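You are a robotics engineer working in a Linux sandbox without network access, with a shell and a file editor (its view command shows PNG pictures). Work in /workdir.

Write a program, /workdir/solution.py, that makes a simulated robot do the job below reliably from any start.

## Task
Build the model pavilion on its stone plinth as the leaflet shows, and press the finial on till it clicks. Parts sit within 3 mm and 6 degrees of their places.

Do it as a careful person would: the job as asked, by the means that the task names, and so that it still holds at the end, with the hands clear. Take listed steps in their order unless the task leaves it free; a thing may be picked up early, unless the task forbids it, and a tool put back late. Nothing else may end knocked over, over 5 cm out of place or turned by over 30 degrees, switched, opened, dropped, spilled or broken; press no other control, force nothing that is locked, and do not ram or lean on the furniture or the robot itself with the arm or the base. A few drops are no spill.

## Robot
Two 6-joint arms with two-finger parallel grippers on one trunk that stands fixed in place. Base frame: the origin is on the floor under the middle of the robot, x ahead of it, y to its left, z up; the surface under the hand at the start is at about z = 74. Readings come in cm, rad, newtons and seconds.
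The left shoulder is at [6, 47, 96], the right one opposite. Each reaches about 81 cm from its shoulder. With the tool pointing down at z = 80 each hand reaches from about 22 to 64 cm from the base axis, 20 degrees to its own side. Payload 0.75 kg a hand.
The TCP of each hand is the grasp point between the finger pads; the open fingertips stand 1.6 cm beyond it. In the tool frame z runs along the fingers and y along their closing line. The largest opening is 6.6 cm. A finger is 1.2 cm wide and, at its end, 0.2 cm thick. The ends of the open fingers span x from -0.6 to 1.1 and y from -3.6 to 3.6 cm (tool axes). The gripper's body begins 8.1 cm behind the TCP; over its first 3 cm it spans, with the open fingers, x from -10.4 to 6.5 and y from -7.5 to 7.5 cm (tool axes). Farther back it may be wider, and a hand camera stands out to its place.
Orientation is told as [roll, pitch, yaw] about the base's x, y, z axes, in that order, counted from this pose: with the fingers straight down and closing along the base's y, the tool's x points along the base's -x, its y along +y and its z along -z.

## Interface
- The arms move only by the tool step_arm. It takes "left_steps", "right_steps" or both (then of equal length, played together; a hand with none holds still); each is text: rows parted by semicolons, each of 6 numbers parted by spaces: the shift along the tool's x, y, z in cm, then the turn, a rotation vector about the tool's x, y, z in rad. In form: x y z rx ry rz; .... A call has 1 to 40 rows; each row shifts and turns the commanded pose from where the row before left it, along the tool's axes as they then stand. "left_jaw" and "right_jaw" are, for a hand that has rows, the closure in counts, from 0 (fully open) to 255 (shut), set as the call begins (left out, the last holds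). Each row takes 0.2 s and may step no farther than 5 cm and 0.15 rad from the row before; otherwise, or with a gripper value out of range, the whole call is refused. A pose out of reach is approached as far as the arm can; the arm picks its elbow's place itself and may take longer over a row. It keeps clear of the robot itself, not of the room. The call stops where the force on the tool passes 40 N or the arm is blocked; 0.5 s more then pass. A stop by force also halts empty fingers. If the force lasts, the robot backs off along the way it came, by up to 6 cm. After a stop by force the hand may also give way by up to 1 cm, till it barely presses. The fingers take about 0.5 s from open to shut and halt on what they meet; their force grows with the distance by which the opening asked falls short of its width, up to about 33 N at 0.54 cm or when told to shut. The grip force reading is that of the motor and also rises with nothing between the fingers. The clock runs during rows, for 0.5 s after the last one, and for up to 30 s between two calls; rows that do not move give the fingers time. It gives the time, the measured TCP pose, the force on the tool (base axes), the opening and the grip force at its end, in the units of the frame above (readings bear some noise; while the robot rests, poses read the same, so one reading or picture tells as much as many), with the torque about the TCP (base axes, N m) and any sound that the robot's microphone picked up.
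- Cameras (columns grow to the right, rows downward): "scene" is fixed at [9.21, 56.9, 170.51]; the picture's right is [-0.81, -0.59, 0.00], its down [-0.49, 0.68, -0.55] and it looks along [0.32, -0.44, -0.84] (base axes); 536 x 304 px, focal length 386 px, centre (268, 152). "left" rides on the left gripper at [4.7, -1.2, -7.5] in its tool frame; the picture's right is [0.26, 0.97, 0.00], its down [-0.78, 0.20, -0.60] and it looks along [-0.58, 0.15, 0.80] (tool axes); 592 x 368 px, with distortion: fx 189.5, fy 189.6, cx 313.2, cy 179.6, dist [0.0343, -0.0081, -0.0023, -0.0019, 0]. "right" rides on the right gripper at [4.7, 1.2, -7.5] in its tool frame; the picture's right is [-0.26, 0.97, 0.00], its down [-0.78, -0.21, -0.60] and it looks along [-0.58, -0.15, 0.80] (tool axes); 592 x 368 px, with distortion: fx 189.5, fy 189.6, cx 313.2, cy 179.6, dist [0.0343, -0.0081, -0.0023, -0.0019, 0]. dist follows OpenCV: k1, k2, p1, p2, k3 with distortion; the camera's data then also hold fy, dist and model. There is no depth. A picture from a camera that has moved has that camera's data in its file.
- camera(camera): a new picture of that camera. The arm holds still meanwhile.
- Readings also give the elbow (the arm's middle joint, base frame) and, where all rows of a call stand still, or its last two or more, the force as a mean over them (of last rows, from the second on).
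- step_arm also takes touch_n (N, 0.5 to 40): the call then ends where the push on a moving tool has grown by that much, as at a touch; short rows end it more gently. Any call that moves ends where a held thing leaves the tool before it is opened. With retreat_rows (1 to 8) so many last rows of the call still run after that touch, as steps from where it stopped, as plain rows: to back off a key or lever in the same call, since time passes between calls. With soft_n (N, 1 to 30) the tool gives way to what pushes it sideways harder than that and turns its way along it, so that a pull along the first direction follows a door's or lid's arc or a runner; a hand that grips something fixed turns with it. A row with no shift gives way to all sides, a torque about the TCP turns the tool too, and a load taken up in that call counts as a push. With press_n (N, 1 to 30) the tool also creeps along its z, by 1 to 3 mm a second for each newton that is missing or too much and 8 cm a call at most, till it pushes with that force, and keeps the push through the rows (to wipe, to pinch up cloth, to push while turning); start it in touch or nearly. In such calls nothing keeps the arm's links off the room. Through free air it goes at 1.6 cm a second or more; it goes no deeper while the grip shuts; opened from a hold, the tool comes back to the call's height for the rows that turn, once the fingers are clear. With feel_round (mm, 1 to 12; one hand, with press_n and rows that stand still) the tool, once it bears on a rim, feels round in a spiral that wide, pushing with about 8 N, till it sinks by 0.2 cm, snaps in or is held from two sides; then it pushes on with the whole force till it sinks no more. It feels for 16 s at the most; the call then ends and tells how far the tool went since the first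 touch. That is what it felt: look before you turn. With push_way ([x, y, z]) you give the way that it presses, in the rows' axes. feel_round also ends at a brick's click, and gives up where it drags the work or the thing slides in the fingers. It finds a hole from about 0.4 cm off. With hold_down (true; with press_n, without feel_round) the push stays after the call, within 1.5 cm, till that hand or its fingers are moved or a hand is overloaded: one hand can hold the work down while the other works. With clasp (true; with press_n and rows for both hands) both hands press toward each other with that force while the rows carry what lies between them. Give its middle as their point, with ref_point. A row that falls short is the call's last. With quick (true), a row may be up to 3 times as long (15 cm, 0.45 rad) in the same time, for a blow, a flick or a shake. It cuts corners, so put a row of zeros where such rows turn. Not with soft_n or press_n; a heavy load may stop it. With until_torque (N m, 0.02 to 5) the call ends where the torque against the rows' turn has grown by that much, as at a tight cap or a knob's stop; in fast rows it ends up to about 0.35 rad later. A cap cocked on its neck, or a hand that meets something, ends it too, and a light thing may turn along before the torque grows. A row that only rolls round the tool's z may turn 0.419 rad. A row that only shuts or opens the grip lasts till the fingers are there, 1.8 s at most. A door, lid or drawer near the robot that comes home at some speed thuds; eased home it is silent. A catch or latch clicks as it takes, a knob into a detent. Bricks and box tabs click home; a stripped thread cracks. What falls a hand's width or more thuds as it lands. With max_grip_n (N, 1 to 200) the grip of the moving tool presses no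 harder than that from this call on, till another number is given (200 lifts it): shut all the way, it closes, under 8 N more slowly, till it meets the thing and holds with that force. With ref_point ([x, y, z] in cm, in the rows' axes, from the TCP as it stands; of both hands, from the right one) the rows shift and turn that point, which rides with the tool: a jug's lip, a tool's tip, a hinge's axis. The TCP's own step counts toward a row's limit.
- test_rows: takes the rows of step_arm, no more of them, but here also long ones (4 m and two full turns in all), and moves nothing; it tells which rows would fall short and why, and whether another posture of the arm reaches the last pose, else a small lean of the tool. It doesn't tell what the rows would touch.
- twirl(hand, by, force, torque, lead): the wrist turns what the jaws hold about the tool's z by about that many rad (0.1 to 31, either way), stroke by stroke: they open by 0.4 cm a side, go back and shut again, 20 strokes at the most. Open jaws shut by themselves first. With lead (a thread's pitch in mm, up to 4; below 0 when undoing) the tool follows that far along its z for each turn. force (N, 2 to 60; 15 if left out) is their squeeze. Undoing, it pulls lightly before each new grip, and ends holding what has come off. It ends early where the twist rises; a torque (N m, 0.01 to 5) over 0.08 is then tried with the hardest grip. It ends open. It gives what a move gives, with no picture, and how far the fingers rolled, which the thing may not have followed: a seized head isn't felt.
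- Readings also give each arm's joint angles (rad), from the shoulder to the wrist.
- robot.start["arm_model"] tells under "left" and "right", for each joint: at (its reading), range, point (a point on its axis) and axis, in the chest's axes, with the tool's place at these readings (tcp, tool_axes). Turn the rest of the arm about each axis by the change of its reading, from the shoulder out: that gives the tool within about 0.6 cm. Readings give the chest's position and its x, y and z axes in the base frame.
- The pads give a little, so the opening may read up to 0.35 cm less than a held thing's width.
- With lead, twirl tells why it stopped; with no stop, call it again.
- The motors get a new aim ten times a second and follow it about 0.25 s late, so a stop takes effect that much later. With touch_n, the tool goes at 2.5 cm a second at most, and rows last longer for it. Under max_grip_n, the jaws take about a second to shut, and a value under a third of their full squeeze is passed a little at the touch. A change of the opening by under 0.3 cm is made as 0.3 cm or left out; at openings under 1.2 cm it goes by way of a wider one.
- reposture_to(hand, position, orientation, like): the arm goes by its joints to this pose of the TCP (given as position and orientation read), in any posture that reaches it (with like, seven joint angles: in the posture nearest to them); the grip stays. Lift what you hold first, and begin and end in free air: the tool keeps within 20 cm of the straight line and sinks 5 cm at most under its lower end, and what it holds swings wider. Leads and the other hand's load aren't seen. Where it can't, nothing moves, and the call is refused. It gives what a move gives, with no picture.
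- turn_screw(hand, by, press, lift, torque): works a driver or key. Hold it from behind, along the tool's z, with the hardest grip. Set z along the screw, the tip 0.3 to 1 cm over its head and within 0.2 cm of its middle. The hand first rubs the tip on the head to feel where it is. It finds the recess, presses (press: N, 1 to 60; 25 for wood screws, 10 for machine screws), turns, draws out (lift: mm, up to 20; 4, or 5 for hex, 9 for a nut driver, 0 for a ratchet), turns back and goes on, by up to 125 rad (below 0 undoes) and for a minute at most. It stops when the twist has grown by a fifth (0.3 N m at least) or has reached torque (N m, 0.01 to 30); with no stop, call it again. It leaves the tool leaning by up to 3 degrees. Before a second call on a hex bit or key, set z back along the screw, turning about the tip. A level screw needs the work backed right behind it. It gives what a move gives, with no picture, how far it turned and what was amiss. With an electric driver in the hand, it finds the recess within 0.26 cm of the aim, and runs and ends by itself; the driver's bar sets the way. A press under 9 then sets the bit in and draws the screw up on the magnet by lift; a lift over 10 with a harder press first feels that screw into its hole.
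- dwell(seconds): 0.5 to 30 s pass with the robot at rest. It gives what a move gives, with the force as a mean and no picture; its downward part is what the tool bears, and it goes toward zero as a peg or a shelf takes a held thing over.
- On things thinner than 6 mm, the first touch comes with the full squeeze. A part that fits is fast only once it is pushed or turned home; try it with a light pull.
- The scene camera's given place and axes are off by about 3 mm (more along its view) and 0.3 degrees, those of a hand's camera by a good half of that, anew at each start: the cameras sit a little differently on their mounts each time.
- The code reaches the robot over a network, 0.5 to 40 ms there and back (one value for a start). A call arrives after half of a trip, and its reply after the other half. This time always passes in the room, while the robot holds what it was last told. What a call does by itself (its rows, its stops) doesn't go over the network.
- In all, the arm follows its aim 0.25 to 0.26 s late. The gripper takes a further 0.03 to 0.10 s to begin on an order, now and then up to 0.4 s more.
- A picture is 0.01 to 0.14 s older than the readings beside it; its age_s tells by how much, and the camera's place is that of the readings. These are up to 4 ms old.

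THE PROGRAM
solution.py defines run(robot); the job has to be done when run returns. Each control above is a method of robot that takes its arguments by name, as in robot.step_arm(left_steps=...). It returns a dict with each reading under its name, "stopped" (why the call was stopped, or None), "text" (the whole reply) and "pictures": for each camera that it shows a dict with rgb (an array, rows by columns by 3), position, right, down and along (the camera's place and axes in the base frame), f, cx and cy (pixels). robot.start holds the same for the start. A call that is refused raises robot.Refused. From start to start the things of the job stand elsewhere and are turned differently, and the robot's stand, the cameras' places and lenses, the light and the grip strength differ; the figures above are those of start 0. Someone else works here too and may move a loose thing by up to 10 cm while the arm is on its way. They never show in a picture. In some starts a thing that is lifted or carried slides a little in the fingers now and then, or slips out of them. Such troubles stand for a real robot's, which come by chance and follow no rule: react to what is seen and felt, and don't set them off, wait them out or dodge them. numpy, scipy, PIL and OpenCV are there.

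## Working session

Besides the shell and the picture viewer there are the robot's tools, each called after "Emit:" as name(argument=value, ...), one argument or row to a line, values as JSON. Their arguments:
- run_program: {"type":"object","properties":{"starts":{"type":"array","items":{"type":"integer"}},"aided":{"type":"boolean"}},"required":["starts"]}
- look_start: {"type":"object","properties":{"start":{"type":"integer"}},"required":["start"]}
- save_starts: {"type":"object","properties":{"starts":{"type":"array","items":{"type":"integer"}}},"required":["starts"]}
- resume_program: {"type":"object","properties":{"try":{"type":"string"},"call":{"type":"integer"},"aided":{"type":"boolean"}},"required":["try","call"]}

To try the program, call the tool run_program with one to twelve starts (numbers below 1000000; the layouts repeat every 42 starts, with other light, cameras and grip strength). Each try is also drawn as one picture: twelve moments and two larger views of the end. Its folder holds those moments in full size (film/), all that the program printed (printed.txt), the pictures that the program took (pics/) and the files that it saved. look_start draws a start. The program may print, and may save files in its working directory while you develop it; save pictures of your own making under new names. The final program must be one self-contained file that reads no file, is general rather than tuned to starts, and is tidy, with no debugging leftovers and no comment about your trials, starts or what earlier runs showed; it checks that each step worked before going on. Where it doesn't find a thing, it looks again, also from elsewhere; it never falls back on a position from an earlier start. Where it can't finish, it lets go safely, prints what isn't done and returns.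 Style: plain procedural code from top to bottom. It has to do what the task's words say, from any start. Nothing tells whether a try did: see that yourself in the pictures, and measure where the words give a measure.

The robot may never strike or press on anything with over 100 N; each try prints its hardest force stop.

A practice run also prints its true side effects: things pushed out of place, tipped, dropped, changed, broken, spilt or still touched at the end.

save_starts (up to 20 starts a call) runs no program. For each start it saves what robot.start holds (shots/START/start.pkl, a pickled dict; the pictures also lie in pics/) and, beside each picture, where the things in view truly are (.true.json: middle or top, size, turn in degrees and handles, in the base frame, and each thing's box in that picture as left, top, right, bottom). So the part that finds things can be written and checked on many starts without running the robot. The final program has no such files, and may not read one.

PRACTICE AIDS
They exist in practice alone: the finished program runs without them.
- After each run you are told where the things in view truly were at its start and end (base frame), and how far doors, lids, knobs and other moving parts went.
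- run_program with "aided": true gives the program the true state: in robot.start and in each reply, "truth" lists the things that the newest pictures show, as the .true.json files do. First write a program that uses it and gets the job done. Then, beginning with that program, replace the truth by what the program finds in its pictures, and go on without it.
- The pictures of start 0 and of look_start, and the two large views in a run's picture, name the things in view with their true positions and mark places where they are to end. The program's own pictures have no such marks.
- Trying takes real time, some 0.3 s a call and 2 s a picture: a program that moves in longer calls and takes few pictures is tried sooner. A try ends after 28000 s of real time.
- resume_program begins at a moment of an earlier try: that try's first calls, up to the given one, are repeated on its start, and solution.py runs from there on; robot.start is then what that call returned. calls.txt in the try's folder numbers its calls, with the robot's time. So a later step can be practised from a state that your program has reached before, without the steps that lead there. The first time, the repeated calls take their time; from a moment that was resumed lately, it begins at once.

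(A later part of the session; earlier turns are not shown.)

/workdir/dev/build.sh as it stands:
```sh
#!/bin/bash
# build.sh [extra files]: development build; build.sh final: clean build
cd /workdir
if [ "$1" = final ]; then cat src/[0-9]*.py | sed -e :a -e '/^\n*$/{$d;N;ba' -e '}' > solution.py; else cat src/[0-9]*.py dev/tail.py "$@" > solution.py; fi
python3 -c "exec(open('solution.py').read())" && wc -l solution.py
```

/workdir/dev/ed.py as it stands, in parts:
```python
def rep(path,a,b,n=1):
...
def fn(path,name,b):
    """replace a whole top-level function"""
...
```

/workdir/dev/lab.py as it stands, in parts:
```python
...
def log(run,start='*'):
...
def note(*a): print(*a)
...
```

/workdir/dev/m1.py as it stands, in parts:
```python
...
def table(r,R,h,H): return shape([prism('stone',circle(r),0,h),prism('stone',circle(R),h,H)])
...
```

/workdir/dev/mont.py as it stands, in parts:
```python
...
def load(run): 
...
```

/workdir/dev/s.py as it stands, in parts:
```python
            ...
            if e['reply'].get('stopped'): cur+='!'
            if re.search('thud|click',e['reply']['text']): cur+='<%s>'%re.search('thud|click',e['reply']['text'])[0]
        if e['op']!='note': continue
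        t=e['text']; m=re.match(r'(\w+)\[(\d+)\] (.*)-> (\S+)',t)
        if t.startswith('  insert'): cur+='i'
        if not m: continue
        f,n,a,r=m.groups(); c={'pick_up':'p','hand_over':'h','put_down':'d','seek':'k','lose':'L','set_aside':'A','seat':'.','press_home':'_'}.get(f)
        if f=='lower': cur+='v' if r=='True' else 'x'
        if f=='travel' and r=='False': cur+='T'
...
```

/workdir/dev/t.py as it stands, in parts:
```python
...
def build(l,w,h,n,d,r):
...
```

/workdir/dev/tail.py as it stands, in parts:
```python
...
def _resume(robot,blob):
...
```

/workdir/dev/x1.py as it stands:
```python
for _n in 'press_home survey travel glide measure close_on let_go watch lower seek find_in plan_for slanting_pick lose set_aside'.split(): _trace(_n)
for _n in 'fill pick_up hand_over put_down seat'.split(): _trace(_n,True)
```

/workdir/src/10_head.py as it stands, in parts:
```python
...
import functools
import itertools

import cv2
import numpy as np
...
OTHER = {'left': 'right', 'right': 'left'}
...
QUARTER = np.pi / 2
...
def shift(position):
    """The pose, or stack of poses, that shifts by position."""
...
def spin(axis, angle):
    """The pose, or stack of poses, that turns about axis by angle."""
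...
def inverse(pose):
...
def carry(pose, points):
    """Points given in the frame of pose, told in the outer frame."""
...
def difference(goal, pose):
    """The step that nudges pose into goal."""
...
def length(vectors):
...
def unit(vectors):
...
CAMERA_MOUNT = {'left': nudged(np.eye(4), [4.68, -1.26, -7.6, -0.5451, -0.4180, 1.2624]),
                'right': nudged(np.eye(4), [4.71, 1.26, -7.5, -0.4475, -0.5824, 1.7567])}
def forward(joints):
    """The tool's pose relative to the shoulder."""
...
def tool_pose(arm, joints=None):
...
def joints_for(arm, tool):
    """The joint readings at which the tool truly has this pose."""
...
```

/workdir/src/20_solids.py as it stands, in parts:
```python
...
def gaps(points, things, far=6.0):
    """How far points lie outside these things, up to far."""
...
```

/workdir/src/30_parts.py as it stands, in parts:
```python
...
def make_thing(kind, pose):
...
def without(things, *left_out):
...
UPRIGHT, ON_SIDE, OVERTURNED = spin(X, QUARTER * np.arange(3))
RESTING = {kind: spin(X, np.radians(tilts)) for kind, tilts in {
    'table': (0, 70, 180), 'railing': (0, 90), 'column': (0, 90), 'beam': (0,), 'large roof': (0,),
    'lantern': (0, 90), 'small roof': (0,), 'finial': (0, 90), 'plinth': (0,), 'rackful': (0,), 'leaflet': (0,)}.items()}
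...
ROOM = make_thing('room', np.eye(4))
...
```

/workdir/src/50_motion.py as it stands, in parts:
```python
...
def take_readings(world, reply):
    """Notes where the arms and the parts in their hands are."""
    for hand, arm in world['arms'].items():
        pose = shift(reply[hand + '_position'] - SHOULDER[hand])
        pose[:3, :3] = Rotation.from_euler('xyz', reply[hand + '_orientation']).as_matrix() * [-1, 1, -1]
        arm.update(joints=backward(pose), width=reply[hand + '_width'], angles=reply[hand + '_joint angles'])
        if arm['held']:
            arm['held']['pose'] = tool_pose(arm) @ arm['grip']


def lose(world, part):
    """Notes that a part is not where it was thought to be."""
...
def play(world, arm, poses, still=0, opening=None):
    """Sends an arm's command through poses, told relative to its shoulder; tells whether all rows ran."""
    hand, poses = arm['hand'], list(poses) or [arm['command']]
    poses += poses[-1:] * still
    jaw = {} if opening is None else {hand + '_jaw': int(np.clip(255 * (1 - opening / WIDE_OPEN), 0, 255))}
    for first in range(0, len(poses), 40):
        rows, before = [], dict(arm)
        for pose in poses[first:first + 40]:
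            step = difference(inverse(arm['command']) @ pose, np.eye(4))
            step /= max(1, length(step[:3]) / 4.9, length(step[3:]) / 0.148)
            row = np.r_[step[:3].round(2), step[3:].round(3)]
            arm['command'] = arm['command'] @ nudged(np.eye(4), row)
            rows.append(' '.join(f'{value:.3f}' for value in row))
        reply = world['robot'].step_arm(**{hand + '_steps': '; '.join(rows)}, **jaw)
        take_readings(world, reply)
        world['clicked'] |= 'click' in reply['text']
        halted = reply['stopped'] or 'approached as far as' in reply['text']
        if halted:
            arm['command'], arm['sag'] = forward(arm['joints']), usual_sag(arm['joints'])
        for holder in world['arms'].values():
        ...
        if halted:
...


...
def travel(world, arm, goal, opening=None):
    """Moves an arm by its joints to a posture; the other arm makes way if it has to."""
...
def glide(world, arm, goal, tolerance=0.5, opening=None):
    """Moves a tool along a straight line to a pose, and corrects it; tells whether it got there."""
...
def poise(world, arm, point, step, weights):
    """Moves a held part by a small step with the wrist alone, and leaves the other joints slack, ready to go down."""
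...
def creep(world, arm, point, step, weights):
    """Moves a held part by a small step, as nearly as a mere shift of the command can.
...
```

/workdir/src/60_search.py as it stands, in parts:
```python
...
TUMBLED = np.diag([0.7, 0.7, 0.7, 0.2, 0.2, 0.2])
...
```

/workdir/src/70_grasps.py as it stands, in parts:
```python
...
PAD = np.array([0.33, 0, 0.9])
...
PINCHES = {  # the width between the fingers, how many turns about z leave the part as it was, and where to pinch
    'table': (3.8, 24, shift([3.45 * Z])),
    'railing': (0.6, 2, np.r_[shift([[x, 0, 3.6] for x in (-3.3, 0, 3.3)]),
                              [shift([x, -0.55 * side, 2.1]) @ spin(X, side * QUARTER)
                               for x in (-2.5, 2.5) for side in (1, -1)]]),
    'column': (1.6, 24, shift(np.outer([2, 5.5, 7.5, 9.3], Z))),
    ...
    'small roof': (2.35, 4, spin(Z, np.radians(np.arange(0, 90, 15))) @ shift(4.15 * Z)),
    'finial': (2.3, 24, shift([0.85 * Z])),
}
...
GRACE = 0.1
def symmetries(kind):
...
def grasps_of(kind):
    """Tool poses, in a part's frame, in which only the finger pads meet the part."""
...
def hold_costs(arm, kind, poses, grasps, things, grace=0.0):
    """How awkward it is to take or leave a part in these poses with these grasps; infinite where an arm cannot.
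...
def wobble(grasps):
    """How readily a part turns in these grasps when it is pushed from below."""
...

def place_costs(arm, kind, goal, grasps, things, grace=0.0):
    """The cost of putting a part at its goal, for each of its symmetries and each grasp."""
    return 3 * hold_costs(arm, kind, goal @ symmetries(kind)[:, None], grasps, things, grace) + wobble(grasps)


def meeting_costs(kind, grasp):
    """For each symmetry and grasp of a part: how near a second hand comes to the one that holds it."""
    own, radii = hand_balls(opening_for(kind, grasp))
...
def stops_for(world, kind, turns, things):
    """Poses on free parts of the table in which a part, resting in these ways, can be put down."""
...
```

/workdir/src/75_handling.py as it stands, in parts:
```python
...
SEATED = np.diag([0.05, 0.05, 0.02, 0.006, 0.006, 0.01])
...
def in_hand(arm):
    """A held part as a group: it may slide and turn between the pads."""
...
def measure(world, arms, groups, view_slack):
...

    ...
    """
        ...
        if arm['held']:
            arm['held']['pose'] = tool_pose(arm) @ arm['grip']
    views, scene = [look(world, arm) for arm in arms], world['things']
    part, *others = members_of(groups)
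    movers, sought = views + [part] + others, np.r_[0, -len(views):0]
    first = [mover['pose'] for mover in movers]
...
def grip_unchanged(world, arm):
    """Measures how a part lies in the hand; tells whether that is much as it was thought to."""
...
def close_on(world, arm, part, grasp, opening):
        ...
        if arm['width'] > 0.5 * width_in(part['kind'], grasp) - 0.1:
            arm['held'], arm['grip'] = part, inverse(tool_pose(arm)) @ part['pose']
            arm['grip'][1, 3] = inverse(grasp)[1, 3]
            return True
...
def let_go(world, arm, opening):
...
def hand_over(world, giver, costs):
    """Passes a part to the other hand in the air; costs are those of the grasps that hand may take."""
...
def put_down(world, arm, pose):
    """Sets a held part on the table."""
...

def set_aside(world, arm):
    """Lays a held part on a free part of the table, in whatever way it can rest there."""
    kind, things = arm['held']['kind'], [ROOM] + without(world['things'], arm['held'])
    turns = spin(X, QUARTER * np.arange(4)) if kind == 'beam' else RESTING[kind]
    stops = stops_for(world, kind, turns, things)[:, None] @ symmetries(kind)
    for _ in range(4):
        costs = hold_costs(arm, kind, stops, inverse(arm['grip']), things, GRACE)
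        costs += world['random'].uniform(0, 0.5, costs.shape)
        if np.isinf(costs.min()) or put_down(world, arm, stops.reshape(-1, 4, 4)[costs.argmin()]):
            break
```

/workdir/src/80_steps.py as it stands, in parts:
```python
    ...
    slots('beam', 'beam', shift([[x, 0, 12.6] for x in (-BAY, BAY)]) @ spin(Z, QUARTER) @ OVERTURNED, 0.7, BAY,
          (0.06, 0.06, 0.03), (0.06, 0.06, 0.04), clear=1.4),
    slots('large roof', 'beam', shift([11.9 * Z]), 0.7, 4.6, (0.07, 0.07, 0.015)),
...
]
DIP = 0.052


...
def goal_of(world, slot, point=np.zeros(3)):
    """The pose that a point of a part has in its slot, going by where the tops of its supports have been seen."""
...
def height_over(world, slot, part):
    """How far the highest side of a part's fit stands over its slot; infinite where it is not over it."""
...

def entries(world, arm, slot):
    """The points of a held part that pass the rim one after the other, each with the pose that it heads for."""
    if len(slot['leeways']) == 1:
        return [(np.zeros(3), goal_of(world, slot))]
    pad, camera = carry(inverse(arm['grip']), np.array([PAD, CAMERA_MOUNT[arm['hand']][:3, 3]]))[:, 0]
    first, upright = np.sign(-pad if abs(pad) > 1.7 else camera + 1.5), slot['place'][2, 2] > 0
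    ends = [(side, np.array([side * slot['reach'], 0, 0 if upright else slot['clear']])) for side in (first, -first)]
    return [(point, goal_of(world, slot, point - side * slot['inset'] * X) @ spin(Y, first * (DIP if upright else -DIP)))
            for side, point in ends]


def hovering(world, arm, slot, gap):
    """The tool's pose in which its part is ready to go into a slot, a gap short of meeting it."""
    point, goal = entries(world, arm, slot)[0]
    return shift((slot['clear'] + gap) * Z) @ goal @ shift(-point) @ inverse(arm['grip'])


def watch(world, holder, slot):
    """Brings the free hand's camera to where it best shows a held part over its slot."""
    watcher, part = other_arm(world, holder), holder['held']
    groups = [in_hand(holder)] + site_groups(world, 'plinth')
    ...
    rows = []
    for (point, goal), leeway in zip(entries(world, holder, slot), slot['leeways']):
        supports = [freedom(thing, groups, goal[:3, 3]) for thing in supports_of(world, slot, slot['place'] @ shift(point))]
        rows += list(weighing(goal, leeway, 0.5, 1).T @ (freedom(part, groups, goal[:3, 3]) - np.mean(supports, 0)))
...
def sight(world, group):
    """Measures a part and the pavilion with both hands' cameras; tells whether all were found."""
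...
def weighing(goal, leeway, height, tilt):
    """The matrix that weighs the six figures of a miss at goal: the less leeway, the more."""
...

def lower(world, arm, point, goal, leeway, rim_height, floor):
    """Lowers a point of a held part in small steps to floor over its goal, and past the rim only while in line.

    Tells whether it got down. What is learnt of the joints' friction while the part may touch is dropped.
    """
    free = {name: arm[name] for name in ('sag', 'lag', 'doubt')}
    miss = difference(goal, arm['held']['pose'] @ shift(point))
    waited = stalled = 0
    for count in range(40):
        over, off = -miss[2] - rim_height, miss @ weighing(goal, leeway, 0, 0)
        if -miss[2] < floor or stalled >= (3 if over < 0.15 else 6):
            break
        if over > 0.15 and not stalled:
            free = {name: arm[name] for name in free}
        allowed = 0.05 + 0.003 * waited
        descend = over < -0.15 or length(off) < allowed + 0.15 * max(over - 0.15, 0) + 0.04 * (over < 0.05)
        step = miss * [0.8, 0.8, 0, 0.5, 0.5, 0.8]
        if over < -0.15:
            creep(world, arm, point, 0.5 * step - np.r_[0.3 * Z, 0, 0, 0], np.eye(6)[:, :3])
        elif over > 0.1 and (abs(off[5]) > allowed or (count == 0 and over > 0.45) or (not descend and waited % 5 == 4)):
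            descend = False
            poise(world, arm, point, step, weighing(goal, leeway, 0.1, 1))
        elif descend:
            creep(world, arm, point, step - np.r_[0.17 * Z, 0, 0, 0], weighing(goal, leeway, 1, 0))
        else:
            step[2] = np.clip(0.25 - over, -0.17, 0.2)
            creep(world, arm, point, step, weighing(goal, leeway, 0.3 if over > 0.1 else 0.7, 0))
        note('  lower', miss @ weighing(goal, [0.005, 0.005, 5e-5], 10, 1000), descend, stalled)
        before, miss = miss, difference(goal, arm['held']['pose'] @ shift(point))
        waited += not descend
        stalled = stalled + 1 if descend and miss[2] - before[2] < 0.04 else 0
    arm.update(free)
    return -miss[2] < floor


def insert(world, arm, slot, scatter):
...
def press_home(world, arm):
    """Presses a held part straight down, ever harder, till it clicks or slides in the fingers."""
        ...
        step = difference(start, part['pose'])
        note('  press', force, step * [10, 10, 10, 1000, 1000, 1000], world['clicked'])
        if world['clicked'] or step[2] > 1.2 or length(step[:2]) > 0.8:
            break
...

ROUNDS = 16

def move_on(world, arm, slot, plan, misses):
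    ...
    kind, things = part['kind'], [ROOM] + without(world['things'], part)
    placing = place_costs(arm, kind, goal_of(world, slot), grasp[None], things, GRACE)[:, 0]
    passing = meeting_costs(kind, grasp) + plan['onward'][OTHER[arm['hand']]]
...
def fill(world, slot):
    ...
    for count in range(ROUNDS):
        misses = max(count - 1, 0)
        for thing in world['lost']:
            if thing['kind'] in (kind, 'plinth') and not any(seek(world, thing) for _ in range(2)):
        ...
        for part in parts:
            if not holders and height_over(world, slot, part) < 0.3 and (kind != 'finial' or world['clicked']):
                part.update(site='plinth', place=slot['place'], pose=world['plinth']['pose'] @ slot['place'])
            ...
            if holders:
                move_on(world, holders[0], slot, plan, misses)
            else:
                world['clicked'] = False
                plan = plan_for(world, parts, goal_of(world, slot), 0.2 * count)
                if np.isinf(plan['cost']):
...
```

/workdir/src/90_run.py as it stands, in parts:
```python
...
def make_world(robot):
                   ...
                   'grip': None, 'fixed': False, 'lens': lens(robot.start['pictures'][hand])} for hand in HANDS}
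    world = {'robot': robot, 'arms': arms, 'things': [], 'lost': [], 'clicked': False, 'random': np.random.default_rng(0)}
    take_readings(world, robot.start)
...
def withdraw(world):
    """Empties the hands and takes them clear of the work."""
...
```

View /workdir/pics/a.png

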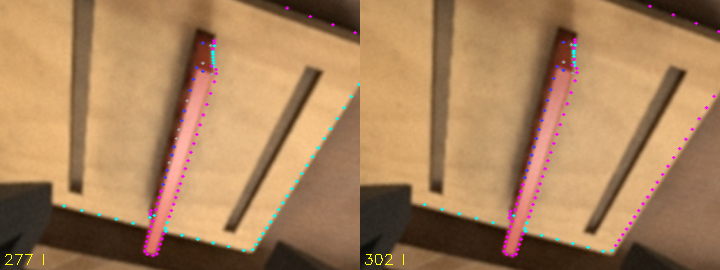

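```bash
cd /workdir; rm -rf src_026; cp -r src src_027; cd dev; cat > e.py <<'E'
from ed import *
rep(70,"'finial': (2.3, 24, shift([0.85 * Z])),","'finial': (1.33, 24, shift([2.55 * Z])),")
fn(70,'place_costs','''
def place_costs(arm, kind, goal, grasps, things, grace=0.0):
    """The cost of putting a part at its goal, for each of its symmetries and each grasp."""
    camera_gap = gaps((grasps @ CAMERA_MOUNT[arm['hand']])[:, :3, 3], [make_thing(kind, UPRIGHT)])
    return (3 * hold_costs(arm, kind, goal @ symmetries(kind)[:, None], grasps, things, grace)
            + wobble(grasps) + 0.2 * (6 - camera_gap))
''')
rep(50,"""        world['clicked'] |= 'click' in reply['text']
""","")
rep(50,'''    """Notes where the arms and the parts in their hands are."""
''','''    """Notes where the arms and the parts in their hands are, and whether the finial was heard to click on or off."""
    for sound in re.findall(r'click|snap|pop', reply['text'].partition('heard')[2]):
        world['clicked'] = sound != 'pop'
''')
rep(10,"import itertools\n","import itertools\nimport re\n")
rep(75,"""            arm['held'], arm['grip'] = part, inverse(tool_pose(arm)) @ part['pose']
""","""            arm.update(held=part, grip=inverse(tool_pose(arm)) @ part['pose'], tried=np.zeros(3))
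""")
fn(75,'set_aside','''
def set_aside(world, arm):
    """Lays a held part on a free part of the table, in whatever way it can rest there and from as low as may be."""
    kind, things = arm['held']['kind'], [ROOM] + without(world['things'], arm['held'])
    turns = spin(X, QUARTER * np.arange(4)) if kind == 'beam' else RESTING[kind]
    stops = (stops_for(world, kind, turns, things)[:, None] @ symmetries(kind)).reshape(-1, 4, 4)
    for rise in shift(np.outer([0, 0, 0.5, 1, 2, 3, 5, 8], Z)):
        costs = hold_costs(arm, kind, rise @ stops, inverse(arm['grip']), things, GRACE)
        costs += world['random'].uniform(0, 0.5, len(stops))
        if np.isfinite(costs.min()) and put_down(world, arm, rise @ stops[costs.argmin()]):
            break
''')
rep(80,"DIP = 0.052\n","DIP = 0.6\nSUNK = 0.63\n")
rep(80,"(0.06, 0.06, 0.03), (0.06, 0.06, 0.04)","(0.06, 0.06, 0.012), (0.06, 0.06, 0.04)")
fn(80,'entries','''
def entries(world, arm, slot):
    """The points of a held part that have yet to pass the rim, in turn, each with its goal and leeway."""
    part, depth, reach = arm['held'], slot['depth'], slot['reach']
    if len(slot['leeways']) == 1:
        sunk = height_over(world, slot, part) < SUNK * depth
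        return [] if sunk else [(np.zeros(3), goal_of(world, slot), slot['leeways'][0])]
    upright = np.sign(slot['place'][2, 2])
    ends = {side: np.array([side * reach, 0, slot['clear'] * (upright < 0)]) for side in (1, -1)}
    goals = {side: goal_of(world, slot, end - side * slot['inset'] * X) for side, end in ends.items()}
    misses = {side: (part['pose'] @ shift(end) - goals[side])[:3, 3] for side, end in ends.items()}
    sunk = [side for side, miss in misses.items() if abs(miss[2]) < SUNK * depth and length(miss[:2]) < 0.6]
    pad, camera = carry(inverse(arm['grip']), np.array([PAD, CAMERA_MOUNT[arm['hand']][:3, 3]]))[:, 0]
    first = sunk[0] if sunk else np.sign(-pad if abs(pad) > 1.7 else camera + 1.5)
    dip = np.clip(misses[-first][2] - 0.1, DIP, 2 * DIP) if sunk else DIP
    skew = np.cross(goals[1][:3, 0], unit((goals[1] - goals[-1])[:3, 3]))[2]
    slant = spin(Z, upright * skew) @ spin(Y, upright * first * dip / (2 * reach))
    return [(ends[side], goals[side] @ slant, leeway)
            for side, leeway in zip((first, -first), slot['leeways']) if side not in sunk]
''')
fn(80,'hovering','''
def hovering(world, arm, slot, height):
    """The tool's pose in which the point of its part that goes in next is at this height over its goal."""
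    point, goal, _ = entries(world, arm, slot)[0]
    return shift(height * Z) @ goal @ shift(-point) @ inverse(arm['grip'])
''')
rep(80,"    for (point, goal), leeway in zip(entries(world, holder, slot), slot['leeways']):\n","    for point, goal, leeway in entries(world, holder, slot):\n")
fn(80,'lower','''
def lower(world, arm, point, goal, leeway, rim_height, floor):
    """Lowers a point of a held part in small steps to floor over its goal, and past the rim only while in line.

    It ends early where the part is held up, and then eases off. What is learnt of the joints' friction
    while the part may touch is dropped.
    """
    free = {name: arm[name] for name in ('sag', 'lag', 'doubt')}
    miss = difference(goal, arm['held']['pose'] @ shift(point))
    waited = stalled = 0
    for count in range(30):
        over, off = -miss[2] - rim_height, miss @ weighing(goal, leeway, 0, 0)
        if -miss[2] < floor or stalled >= (3 if over < 0.15 else 5):
            break
        if over > 0.15 and not stalled:
            free = {name: arm[name] for name in free}
        allowed = 0.05 + 0.003 * waited
        descend = over < -0.15 or length(off) < allowed + 0.1 * max(over - 0.15, 0) + 0.04 * (over < 0.05)
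        step = miss * [0.8, 0.8, 0, 0.5, 0.5, 0.8]
        if over < -0.15:
            step = 0.5 * step - np.r_[np.clip(-miss[2] - floor + 0.05, 0.15, 0.3) * Z, 0, 0, 0]
            creep(world, arm, point, step, np.eye(6)[:, :3])
        elif over > 0.15 and (count == 0 or abs(off[5]) > allowed or (not descend and waited % 5 == 4)):
            descend = False
            poise(world, arm, point, step, weighing(goal, leeway, 0.1, 1))
        else:
            step[2] = -0.17 if descend else np.clip(0.25 - over, -0.17, 0.2)
            creep(world, arm, point, step, weighing(goal, leeway, 1 if descend else 0.3 if over > 0.1 else 0.7, 0))
        note('  lower', miss @ weighing(goal, [0.005, 0.005, 5e-5], 10, 1000), descend, stalled)
        before, miss = miss, difference(goal, arm['held']['pose'] @ shift(point))
        waited += not descend
        stalled = 0 if miss[2] - before[2] > 0.04 else stalled + (1 if descend else 0.5 * (step[2] < -0.1))
    arm.update(free)
    play(world, arm, [forward(arm['joints'] + arm['sag'])])
''')
fn(80,'insert','''
def line_up(world, arm, slot):
    """Brings a held part over its slot: only a little up from a rim that it has just missed, else clear of it."""
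    point, goal, _ = entries(world, arm, slot)[0]
    miss = difference(arm['held']['pose'] @ shift(point), goal)
    if miss[2] < slot['clear'] + 0.3:
        if miss[2] > 0 and length(miss[:2]) < 0.4 and length(miss[3:]) < 0.12:
            return glide(world, arm, hovering(world, arm, slot, max(miss[2], slot['depth']) + 0.35), 0.2)
        glide(world, arm, shift((slot['clear'] + 0.8 - miss[2]) * Z) @ tool_pose(arm))
    return glide(world, arm, hovering(world, arm, slot, slot['clear'] + 0.7), 0.3)


def insert(world, arm, slot):
    """Works a held part into its slot, end by end and with a look after each move; tells whether it is in.

    What stays on the rim is raised and tried again, aimed off by a growing scatter.
    """
    misses = unseen = lowered = 0
    for _ in range(10 * len(slot['leeways']) ** 2):
        if not sight(world, in_hand(arm)):
            unseen += 1
        ways = entries(world, arm, slot)
        if unseen == 3 or not ways:
            break
        point, goal, leeway = ways[0]
        miss = difference(goal, arm['held']['pose'] @ shift(point))
        note('  insert', len(ways), lowered, miss @ weighing(goal, [0.005, 0.005, 5e-5], 10, 1000))
        if 0 < lowered <= len(ways) or length(miss * [1, 1, 0, 8, 8, 5]) > 0.4:
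            misses, lowered = misses + bool(lowered), 0
            line_up(world, arm, slot)
        else:
            aside = shift(world['random'].normal(0, min(0.012 * misses, 0.05), 3) * [1, 1, 0])
            lower(world, arm, point, aside @ goal, leeway, slot['depth'], slot['depth'] - 0.36 if ways[1:] else 0.06)
            lowered = len(ways)
    return unseen < 3 and not ways
''')
fn(80,'seat','''
def seat(world, arm, slot):
    """Puts a held part into its slot; once it is in, lets go and looks how it sits."""
    part = arm['held']
    if not (travel(world, arm, joints_for(arm, hovering(world, arm, slot, slot['clear'] + 2.5)))
            and grip_unchanged(world, arm) and line_up(world, arm, slot) and watch(world, arm, slot)):
        return
    if not insert(world, arm, slot):
        glide(world, arm, shift((slot['clear'] + 0.8) * Z) @ tool_pose(arm))
        return
    if part['kind'] == 'finial':
        press_home(world, arm)
    let_go(world, arm, arm['width'] + 1.7)
    part['pose'] = goal_of(world, slot)
    if not (world['clicked'] or sight(world, ([part], 4 * SEATED + 0.1 * TUMBLED)) and height_over(world, slot, part) < 0.3):
        lose(world, part)
''')
E
python3 e.py; grep -n "heard" ../runs/027_start3/calls.txt | head -3; python3 - <<'E'
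exec(open('/workdir/dev/lab.py').read())
L=log(27,3)
print([e['reply']['text'] for e in L if 'reply' in e and 'heard' in e['reply']['text']][0][-700:])
print([e['reply']['text'] for e in L if e['op']=='camera'][0][:300])
print(pickle.load(open(glob.glob('/workdir/shots/*/start.pkl')[0],'rb')).keys())
print(len(grasps_of('finial')), np.degrees(np.arctan2(grasps_of('finial')[:,0,2],-grasps_of('finial')[:,2,2])).round())
E
```

```text
-0.468, 0.425]
left_ft_force: [-5.6, 7.5, -3.2]
left_torque: [-0.02, 0.06, -0.09]
left_width: 6.59
left_grasp_force: 0.0
left_joint angles: [0.923, 0.417, 0.0, 1.093, -0.414, 1.351, 1.339]
left_elbow: [16.62, 33.0, 121.0]
right_position: [46.91, 3.14, 98.98]
right_orientation: [0.428, -1.454, 1.072]
right_ft_force: [-3.9, -0.9, 11.8]
right_torque: [0.13, -0.12, -0.04]
right_width: 2.2
right_grasp_force: 33.3
right_joint angles: [0.654, 0.681, 0.0, 1.391, 1.862, 0.89, -2.087]
right_elbow: [24.6, -32.71, 115.58]
right joints allow a turn about the tool's z of: [5.061, -0.873]
chest position: [-0.02, -0.01, 96.0]
chest axes: [[1.0, 0.0, 0.0002], [0.0, 1.0, 0.0], [-0.0002, 0.0, 1.0]]
heard: snap
taken
dict_keys(['stopped', 'text', 'time_s', 'left_position', 'left_orientation', 'left_ft_force', 'left_torque', 'left_width', 'left_grasp_force', 'left_joint angles', 'left_elbow', 'right_position', 'right_orientation', 'right_ft_force', 'right_torque', 'right_width', 'right_grasp_force', 'right_joint angles', 'right_elbow', 'chest position', 'chest axes', 'pictures', 'arm_model'])
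28 [-97. -90. -83. -75. -67. -60. -52. -45. -38. -30. -22. -15.  -7.   0.   7.  15.  23.  30.  38.  45.  53.  60.  68.  75.  83.  90.  98. 105.]
```

```bash
cd /workdir/dev; cat > e.py <<'E'
from ed import *
rep(50,'''    """Notes where the arms and the parts in their hands are, and whether the finial was heard to click on or off."""
    for sound in re.findall(r'click|snap|pop', reply['text'].partition('heard')[2]):
        world['clicked'] = sound != 'pop'
''','''    """Notes where the arms and the parts in their hands are, and whether such a part is heard to click."""
''')
rep(50,"""            arm['held']['pose'] = tool_pose(arm) @ arm['grip']
""","""            arm['held']['pose'] = tool_pose(arm) @ arm['grip']
            if re.search('heard.*(click|snap)', reply['text']):
                arm['held']['clicked'] = True
""")
rep(80,"""    first = sunk[0] if sunk else np.sign(-pad if abs(pad) > 1.7 else camera + 1.5)
    dip = np.clip(misses[-first][2] - 0.1, DIP, 2 * DIP) if sunk else DIP
""","""    lowest = min(ends, key=lambda side: misses[side][2])
    engaged = misses[lowest][2] < depth - 0.15
    first = lowest if engaged else np.sign(-pad if abs(pad) > 1.7 else camera + 1.5)
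    dip = 2 * DIP if engaged and misses[-first][2] > depth + 0.5 else DIP
""")
rep(80,"slot['depth']) + 0.35), 0.2)","slot['depth']) + 0.3), 0.18)")
fn(80,'insert','''
def insert(world, arm, slot):
    """Works a held part into its slot, end by end and with a look after each move; tells whether it is in.

    What stays on the rim is raised and tried again, aimed off by a growing scatter.
    """
    part, misses, lowered = arm['held'], 0, 0
    for _ in range(10 * len(slot['leeways']) ** 2):
        if 'clicked' in part or not sight(world, in_hand(arm)):
            break
        ways = entries(world, arm, slot)
        if not ways:
            return True
        point, goal, leeway = ways[0]
        miss = difference(goal, part['pose'] @ shift(point))
        note('  insert', len(ways), lowered, point[0], miss @ weighing(goal, [0.005, 0.005, 5e-5], 10, 1000))
        if 0 < lowered <= len(ways) or length(miss * [1, 1, 0, 8, 8, 5]) > 0.4:
            misses, lowered = misses + bool(lowered), 0
            line_up(world, arm, slot)
        else:
            aside = shift(world['random'].normal(0, min(0.012 * misses, 0.05), 3) * [1, 1, 0])
            lower(world, arm, point, aside @ goal, leeway, slot['depth'], slot['depth'] - 0.36 if ways[1:] else 0.06)
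            lowered = len(ways)
    return 'clicked' in part
''')
rep(80,", world['clicked'])",")")
rep(80,"if world['clicked'] or step[2]","if 'clicked' in part or step[2]")
rep(80,"""    if not (world['clicked'] or sight(world, ([part], 4 * SEATED + 0.1 * TUMBLED)) and height_over(world, slot, part) < 0.3):
""","""    sits = sight(world, ([part], 4 * SEATED + 0.1 * TUMBLED)) and height_over(world, slot, part) < 0.3
    if not sits and 'clicked' not in part:
""")
fn(80,'move_on','''
def move_on(world, arm, slot, plan):
    """Takes a held part one stage nearer its slot: into it, to the other hand, or to a stop on the table.

    Each of these costs the more the more often it has been tried with this grip.
    """
    part, grasp = arm['held'], inverse(arm['grip'])
    kind, things = part['kind'], [ROOM] + without(world['things'], part)
    stops = (plan['stops'][:, None] @ symmetries(kind)).reshape(-1, 4, 4)
    options = (place_costs(arm, kind, goal_of(world, slot), grasp[None], things, GRACE)[:, 0],
               meeting_costs(kind, grasp) + plan['onward'][OTHER[arm['hand']]],
               hold_costs(arm, kind, stops, grasp, things, GRACE) + np.repeat(plan['stop costs'], PINCHES[kind][1]))
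    placing, passing, stopping = (costs + tried * world['random'].uniform(0.5, 0.9, costs.shape)
                                  for costs, tried in zip(options, arm['tried']))
    least = [costs.min(initial=np.inf) for costs in (placing, passing, stopping)]
    choice = np.argmin(least)
    arm['tried'][choice] += 1
    note('  move_on', np.array(least))
    if np.isinf(least[choice]) or arm['tried'].sum() > 5:
        set_aside(world, arm)
    elif choice == 0:
        seat(world, arm, dict(slot, place=slot['place'] @ symmetries(kind)[placing.argmin()]))
    elif choice == 1:
        hand_over(world, arm, passing)
    else:
        put_down(world, arm, stops[stopping.argmin()])
''')
rep(80,"        misses = max(count - 1, 0)\n","")
rep(80,"move_on(world, holders[0], slot, plan, misses)","move_on(world, holders[0], slot, plan)")
rep(80,"                world['clicked'] = False\n","")
rep(80,"if not holders and height_over(world, slot, part) < 0.3 and (kind != 'finial' or world['clicked']):","if not holders and ('clicked' in part if kind == 'finial' else height_over(world, slot, part) < 0.3):")
rep(80,"ROUNDS = 16","ROUNDS = 24")
rep(90,"'clicked': False, ","")
E
python3 e.py; grep -n "def move_on\|def fill\|def open_slots" ../src/*; sed -i "s/watch lower seek/watch lower line_up insert seek/" x1.py
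python3 - <<'E'
s=open('/workdir/dev/s.py').read()
s=s.replace("""        if t.startswith('  insert'): cur+='i'\n""","""        if t.startswith('  insert'): ways=t.split()[1]\n""")
s=s.replace("if f=='lower': cur+='v' if r=='True' else 'x'","if f=='lower': cur+='v' if ways=='1' else 'w'\n        if f=='line_up' and cur[-1:] in('v','w','^'): cur+='^'\n        if f=='insert' and r=='False': cur+='I'")
s=s.replace('thud|click','thud|snap|pop')
open('/workdir/dev/s.py','w').write(s)
E
cat b4.py b6.py | head -80; cat x2.py | cut -c1-200 | head -30; cat mk.py
```

```text
../src/80_steps.py:236:def move_on(world, arm, slot, plan):
../src/80_steps.py:263:def fill(world, slot):
../src/90_run.py:1:def open_slots(world):
exec(open('/workdir/dev/lab.py').read())
np.set_printoptions(precision=2)
import re
if os.environ.get("Q"): note=lambda *a:None
for st in map(int,sys.argv[1:]):
    L=log(26,st)
    for e in L:
        if e['op']=='note' and e['text'].startswith('  height') and (float(e['text'].split()[1])<.35 or (st==0 and e['n'] in(1097,1138))):
            n=e['n']-1; w,arms=replayed(L,n); part=arms[0]['held']
            place=[x for x in L if x['op']=='snap' and x['name']=='seat' and x['n']<=n][-1]['state'][1][1]
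            t=time.time(); p0=w['plinth']['pose']; sh=measure(w,arms,[in_hand(arms[0])]+site_groups(w,'plinth'),4*VIEW_SLACK)
            old=np.array([float(x) for x in re.findall(r'-?\d+\.?\d*(?:e-?\d+)?',e['text'])[1:7]])
            print(st,n,part['kind'][:6],'%.2f %.2f %.2f'%tuple(sh),'old',old[[0,1,2,5]],'new',(difference(w['plinth']['pose']@place,part['pose'])*MM)[[0,1,2,5]],'pl',(difference(w['plinth']['pose'],p0)*MM)[[0,1,5]],'%.1fs'%(time.time()-t))
exec(open('/workdir/dev/lab.py').read())
note=lambda *a:None
np.set_printoptions(precision=2)
L=log(26,0); out=[]
for n in 976,979,1001,1006,1024,1049,1054,1073,1096,1137,1152,1189,1218,1261,1282,1324:
    w,arms=replayed(L,n); holder=[a for a in arms if a['held']]
    if holder: g=in_hand(holder[0])
    else:
        part=[t for t in w['things'] if t['kind']==('large roof' if n<1010 else 'lantern')][0]; part.pop('site',None); g=([part],4*SEATED+.1*TUMBLED)
    part=g[0][0]; t=time.time()
    sh,V=spied(measure,w,arms,[g]+site_groups(w,'plinth'),4*VIEW_SLACK)
    slot=[s[0] for s in STEPS if s[0]['kind']==part['kind']][0]; goal=goal_of(w,slot)
    print(n,part['kind'],sh,min((difference(p,goal) for p in part['pose']@symmetries(part['kind'])),key=length)*MM,(difference(goal,w['plinth']['pose']@slot['place'])*MM)[[0,1,5]],'%.1f'%(time.time()-t))
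    out.append((n,V,w['things'],part))
pickle.dump(out,open("/tmp/roofs.pkl","wb"))
mont([overlay(v,[part]+[t for t in th if t.get('site')=='plinth'],th,(750,500),zoom=2.2) for n,V,th,part in out if n in(1024,1073) for v in V],2)
def trial(robot):
    world=make_world(robot); arm=world['arms']['right']; out={}
    q=backward(spin(Z,-0.05)@shift([62,0,-4])@spin(Z,.6)@spin(Y,np.pi-.8))
    travel(world,arm,q,1)
    def series(name,f,n=24):
        arm['command']=forward(q); anchor(world,arm); A=[]
        for k in range(n): f(k+1); A.append(np.r_[np.delete(arm['angles'],2),arm['joints'],backward(arm['command'])])
        out[name]=np.array(A)
    def rp(j):
        arm['command']=forward(j); anchor(world,arm)
    e=np.eye(6)*.001
    series('still',lambda k:play(world,arm,[],0),6)
    series('twist',lambda k:play(world,arm,[forward(q+k*e[5])],0))
    series('pitch',lambda k:play(world,arm,[forward(q+k*e[4])],0))
    series('pitch_rp',lambda k:rp(q+k*e[4]))
    series('roll_rp',lambda k:rp(q+k*e[3]))
    series('waist_rp',lambda k:rp(q+k*e[0]*.5))
    series('side',lambda k:play(world,arm,[shift(.04*k*Y)@forward(q)],0))
    series('down',lambda k:play(world,arm,[shift(-.1*k*Z)@forward(q)],0))
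    series('down_rp',lambda k:rp(backward(shift(-.1*k*Z)@forward(q))))
    _pk.dump((q,out),open('play.pkl','wb'))
exec(open('/workdir/dev/lab.py').read())
import resource
for a in sys.argv[1:]:
    run,st=map(int,a.split(':'))
    L=log(run,st); t=time.time(); ok,w,V=resurvey(L,G)
    print(st,ok,len(w['things']),'%.0fs'%(time.time()-t),resource.getrusage(0).ru_maxrss//1000,'MB',' '.join('%s%d'%(x['kind'][:2],100*agreement(nearest_views(V,x),x,w['things'])) for x in w['things']))
    for v in V:
        for k in ('light','maps'): v.pop(k)
        for b in v['blockers']: b.pop('shape',None)
    w.pop('robot',None)
    for t_ in w['things']: t_.pop('shape')
    pickle.dump((w,V),open('/workdir/dev/sv%d.pkl'%st,'wb'))
```

```bash
cd /workdir/dev; cat > res.py <<'E'
"""res.py run start n: builds a solution that goes on from the fill that began at call n"""
import sys,pickle,zlib,base64,os
run,st,n=map(int,sys.argv[1:4]); L=pickle.load(open('/workdir/runs/%03d_start%d/log.pkl'%(run,st),'rb'))
e=[e for e in L if e['op']=='snap' and e['name'] in('fill','end') and e['n']==n][0]
open('/workdir/dev/x3.py','w').write('''
def trial(robot):
    world,_=_resume(robot,%r)
    print(build(world)); withdraw(world)
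'''%base64.b64encode(zlib.compress(pickle.dumps(e['state']))))
os.system('/workdir/dev/build.sh dev/x1.py dev/x3.py')
E
python3 res.py 27 14 834; sed -n '833,836p' ../runs/027_start14/calls.txt | cut -c1-120
```

```text
1974 solution.py
833 1257.0 s camera
834 1257.1 s camera
835 1260.3 s reposture_to
836 1265.2 s step_arm
```

Emit:
resume_program(
  try="027_start14",
  call=834,
  aided=true,
)

```text
start 14: the program ran to its end; ended at 2408 s after 1036 calls; force stops 0; side effects: none; picture: runs/028_start14/film.png
truly, at the start (base frame, cm): stone plinth middle [39.3, -9.1, 75.2], turned 55.0 degrees; pavilion column middle [32.5, 28.8, 80.2], turned -86.0 degrees; pavilion column middle [32.9, 23.2, 80.2], turned -86.0 degrees; pavilion column middle [26.9, 28.4, 80.2], turned -86.0 degrees; pavilion column middle [27.3, 22.8, 80.2], turned -86.0 degrees; pavilion railing middle [30.5, 17.8, 77.1], turned 4.0 degrees; pavilion railing middle [30.8, 13.3, 77.1], turned 4.0 degrees; pavilion railing middle [31.2, 8.8, 77.1], turned 4.0 degrees; model table middle [61.7, 19.3, 75.9], turned 143.0 degrees; pavilion beam middle [36.2, 38.4, 74.7], turned -43.0 degrees; pavilion beam middle [39.9, 13.7, 74.7], turned -96.0 degrees; pavilion beam middle [46.4, 22.1, 74.7], turned -108.0 degrees; pavilion beam middle [55.6, 19.7, 74.7], turned -84.0 degrees; large pavilion roof middle [44.9, -33.4, 76.6], turned -88.0 degrees; pavilion lantern middle [22.8, -44.3, 75.9], turned 4.0 degrees; small pavilion roof middle [24.5, -34.1, 76.7], turned -79.0 degrees
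truly, at the end (base frame, cm): stone plinth middle [39.3, -9.1, 75.2], turned 55.0 degrees; pavilion column middle [46.1, -7.1, 80.7], turned 59.0 degrees; pavilion column middle [30.7, -9.9, 80.7], turned -46.0 degrees; pavilion column middle [37.0, -0.9, 80.7], turned 130.0 degrees; pavilion railing middle [33.9, -5.4, 77.7], turned 55.0 degrees; pavilion railing middle [41.6, -4.0, 77.7], turned -35.0 degrees; large pavilion roof middle [38.5, -8.5, 88.5], turned -125.0 degrees; small pavilion roof middle [38.4, -8.5, 96.1], turned 146.0 degrees; roof finial middle [38.4, -8.5, 99.7], turned 161.0 degrees
[]
calls 1036 pictures 198 cpu 328 real 2539
```

```bash
cd /workdir/dev; python3 s.py 28; python3 n.py 28 14 0 2000 '^  insert|seat\[|press' | cut -c1-110 | awk '{printf "%s%s",$0,(NR%2?"   |   ":"\n")}'
```

```text
14| be0:pwv^wv. be81:pwv^wv^v^^w^wv^^w^wv^v^^w^w^^w^w^w^w^w^w^I.hw^w^w^w^w^wv^v^v^v^wv^wv^v^wv. la853:pv. la907:pv. sm946:Tpv. fi982:pv<snap>_. 
21  insert 2 0 5.5 [ -0.25 -0.05 -20.88 0.53 40.37 0.34]   |   40  insert 1 2 -5.5 [ -0.65 -0.57 -6.12 -10.29 32.53 0.84]
48  insert 1 1 -5.5 [ 1.76 0.21 -8.10 -15.61 -8.63 12.98 ]   |   52  insert 2 0 5.5 [ 0.27 -0.65 -5.87 2.01 -7.19 -8.74]
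57  insert 1 2 -5.5 [ 0.60 0.59 -9.80 1.82 -9.05 -3.63]   |   81 seat[10] left beam@ -> None 17.8s
103  insert 2 0 -5.5 [ -1.35 -0.36 -23.96 -25.49 -36.33 -0.37]   |   125  insert 1 2 5.5 [ -0.20 2.41 -7.8 -14.93 -16.47 19.49]
144  insert 2 1 -5.5 [ -0.10 -1.26 -7.95 -8.78 -53.29 7.30]   |   148  insert 2 0 -5.5 [ -0.11 -0.64 -10.80 -3.13 -18.64 -0.32]
167  insert 1 2 -5.5 [ -1.07 0.29 -6.58 -2.36 27.97 -22.95]   |   189  insert 1 1 -5.5 [ -1.63 -0.48 -7.42 12.90 1.21 -22.49]
192  insert 1 0 -5.5 [ -0.85 0.14 -10.48 6.48 -8.74 -14.27]   |   202  insert 1 1 -5.5 [ -1.53 0.80 -8.77 2.67 -1.24 -16.07]
205  insert 2 0 -5.5 [ -0.61 0.59 -12.26 -8.53 -111.27 -7.29]   |   209  insert 2 0 -5.5 [ 0.41 -0.01 -15.03 -3.19 1.39 50.19]
232  insert 2 2 -5.5 [ -1.85 1.25 -12.59 79.06 -111.53 -11.70]   |   236  insert 2 0 -5.5 [ 2.50 -0.04 -19.98 -9.67 -0.12 28.43 ]
262  insert 1 2 5.5 [ -0.88 -0.21 -16.17 25.41 -0.47 8.71]   |   274  insert 1 1 5.5 [ -0.6 -0.14 -15.91 -3.66 1.83 7.18 ]
278  insert 2 0 -5.5 [-0.49 -0.87 -6.32 11.03 51.51 4.62 ]   |   281  insert 2 0 -5.5 [ 0.09 -0.06 -10.55 -3.32 6.99 2.44]
293  insert 2 2 -5.5 [ -1.02 -1.24 -6.52 -13.94 24.27 -6.38]   |   296  insert 2 0 -5.5 [-0.13 -0.15 -9.05 6.40 -3.50 10.48]
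321  insert 1 2 5.5 [ -0.78 -0.49 -14.33 3.44 8.24 -5.77]   |   334  insert 1 1 5.5 [ 0.11 -0.30 -12.39 -8.98 -3.13 -4.30]
341  insert 1 0 5.5 [ 0.48 0.66 -13.93 -3.67 2.52 3.5 ]   |   353  insert 1 1 5.5 [ -0.36 1.42 -15.19 -11.87 16.48 11.23]
357  insert 2 0 -5.5 [ 0.03 0.10 -6.81 -1.45 54.11 0.45]   |   360  insert 2 0 -5.5 [ 0.06 -0.31 -9.95 6.33 -0.58 -14.74 ]
374  insert 2 2 -5.5 [ -0.23 0.54 -7.03 -4.97 -21.34 22.01]   |   378  insert 2 0 -5.5 [ -2.04 -0.21 -10.10 3.33 -0.51 -21.38]
397  insert 1 2 5.5 [ -0.49 0.22 -6.29 -37.43 -39.26 10.34]   |   400  insert 2 0 -5.5 [ -2.26 -0.02 -6.44 4.27 -58.16 -18.87]
404  insert 2 0 -5.5 [ -1.13 -0.93 -10.06 -15.47 -15.17 -5.83 ]   |   417  insert 2 2 -5.5 [ -0.67 0.60 -7.56 -10.53 0.42 -11.00]
421  insert 2 0 -5.5 [ -0.28 0.75 -11.93 8.97 -3.89 3.10]   |   437  insert 2 2 -5.5 [ 2.61 0.20 -6.67 -6.47 5.74 30.26]
441  insert 2 0 -5.5 [ -1.7 -0.89 -10.31 -4.49 -7.69 -17.38]   |   461  insert 2 2 -5.5 [ -0.39 1.35 -7.21 -13.63 0.96 -3.86]
466  insert 2 0 -5.5 [ 0.75 -0.27 -8.68 9.38 -4.84 6.86]   |   477  insert 2 2 -5.5 [ 0.44 -0.39 -6.51 17.35 2.67 21.06 ]
481  insert 2 0 -5.5 [ -1.19 1.61 -10.89 -0.95 1.02 -27.15]   |   502  insert 2 2 -5.5 [ -1.17 0.05 -5.65 -40.05 -8.90 20.06]
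509  insert 2 0 -5.5 [ -0.84 -0.47 -10.61 -0.49 -11.18 -5.88]   |   529  insert 2 2 -5.5 [-0.37 2.20 -7.48 -2.08 11.02 -1.03]
533 seat[91] left beam@ -> None 108.8s   |   559  insert 2 0 -5.5 [ -0.51 1.23 -21.43 -1.41 -0.76 -19.97 ]
580  insert 2 2 -5.5 [ 0.68 -0.85 -14.01 9.01 -64.55 -12.72]   |   585  insert 2 0 -5.5 [ -1.33 1.25 -19.12 13.91 0.84 5.88]
605  insert 2 2 -5.5 [ 0.59 1.01 -15.02 -0.86 -122.58 -0.62]   |   609  insert 2 0 -5.5 [ -0.14 0.71 -22.04 12.61 0.70 3.35]
623  insert 2 2 -5.5 [-0.10 0.54 -7.92 8.96 -3.47 -1.07]   |   627  insert 2 0 -5.5 [ 0.74 0.06 -11.19 0.35 -1.27 3.86]
636  insert 2 2 -5.5 [ 0.15 -0.04 -7.74 -4. -57.86 2.80]   |   639  insert 2 0 -5.5 [-0.25 0.2 -9.96 6.23 0.94 5.76]
671  insert 1 2 5.5 [ -0.87 3.63 -10.58 13.27 28.46 3.76]   |   677  insert 2 0 -5.5 [-0.36 -0.18 -7.41 1.19 8.42 15.79 ]
692  insert 1 2 5.5 [ 0.06 -2.02 -10.03 25.35 9.63 -21.46]   |   717  insert 1 1 5.5 [ 0.05 -0.29 -6.67 40.53 -4.89 -0.57]
720  insert 1 0 5.5 [ 0.45 -0.23 -9.27 -2.33 7.89 -3.56]   |   732  insert 1 1 5.5 [ 1.22 0.11 -5.96 13.70 -5.83 0.38]
735  insert 1 0 5.5 [ -0.43 -0.46 -10.05 1.40 1.77 -4.61]   |   746  insert 1 1 5.5 [-1.55 0.29 -7.65 4.36 1.61 4.12 ]
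750  insert 1 0 5.5 [ 0.45 0.78 -10.46 4.00 0.89 3.62]   |   763  insert 1 1 5.5 [ 0.90 0.59 -6.28 2.88 -7.78 6.94]
767  insert 2 0 -5.5 [-1.07 1.15 -4.95 -0.01 3.88 8.72]   |   771  insert 1 2 5.5 [-1.22 0.86 -7.58 13.07 1.52 3.68]
792  insert 1 1 5.5 [ 0.19 0.74 -6.61 11.41 -6.52 0.12]   |   796  insert 2 0 -5.5 [-1.07 1.06 -4.90 -0.51 2.33 3.84]
801  insert 1 2 5.5 [-0.75 -0.07 -8.83 -8.97 2.77 -2.13]   |   813  insert 1 1 5.5 [ 1.20 -0.10 -6.23 10.39 -6.33 -2.58]
816  insert 1 0 5.5 [-0.84 1.09 -9.84 2.89 -0.95 6.94]   |   833  insert 1 1 5.5 [ 1.07 -0.07 -7.25 11.81 -7.95 -5.16]
837  insert 2 0 -5.5 [-0.82 0.43 -4.85 -2.36 2.77 10.64]   |   841  insert 1 2 5.5 [ 0.43 0.71 -8.10 -4.08 0.47 3.07]
853 seat[549] right beam@ -> None 95.0s   |   878  insert 1 0 0. [ 4.29 -1.39 -13.12 -4.61 -47.82 2.84]
881  insert 1 0 0. [ 0.42 -0.06 -15.11 4.38 0.37 -1.26]   |   907 seat[867] right large roof@ -> None 23.8s
928  insert 1 0 0. [ -0.50 0.89 -15.67 5.30 1.85 0.51]   |   946 seat[917] right lantern@ -> None 14.9s
967  insert 1 0 0. [ 1.76 -0.01 -11.96 -3.34 -2.99 -1.03]   |   982 seat[955] right small roof@ -> None 37.5s
1002  insert 1 0 0. [ -0.26 -2.04 -13.30 -10.38 13.64 13.46]   |   1021  press 4 [0. 0. 0. 0. 0. 0.]
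1022  press 7 [-0.64 -1.04 0.27 -2.82 1.12 -6.04]   |   1023  press 10 [-0.65 -1.59 0.70 -4.40 -2.69 -7.10]
1024  press 13 [ -0.22 -0.99 1.58 -4.44 -12.45 -7.28]   |   1025 STOP None ['heard: snap']
1025  press 16 [ -0.34 -1.32 4.91 -0.51 -17.03 -6.43]   |   1026 press_home[1021] right -> None 0.1s
1032 seat[992] right finial@ -> None 17.5s   |   
```

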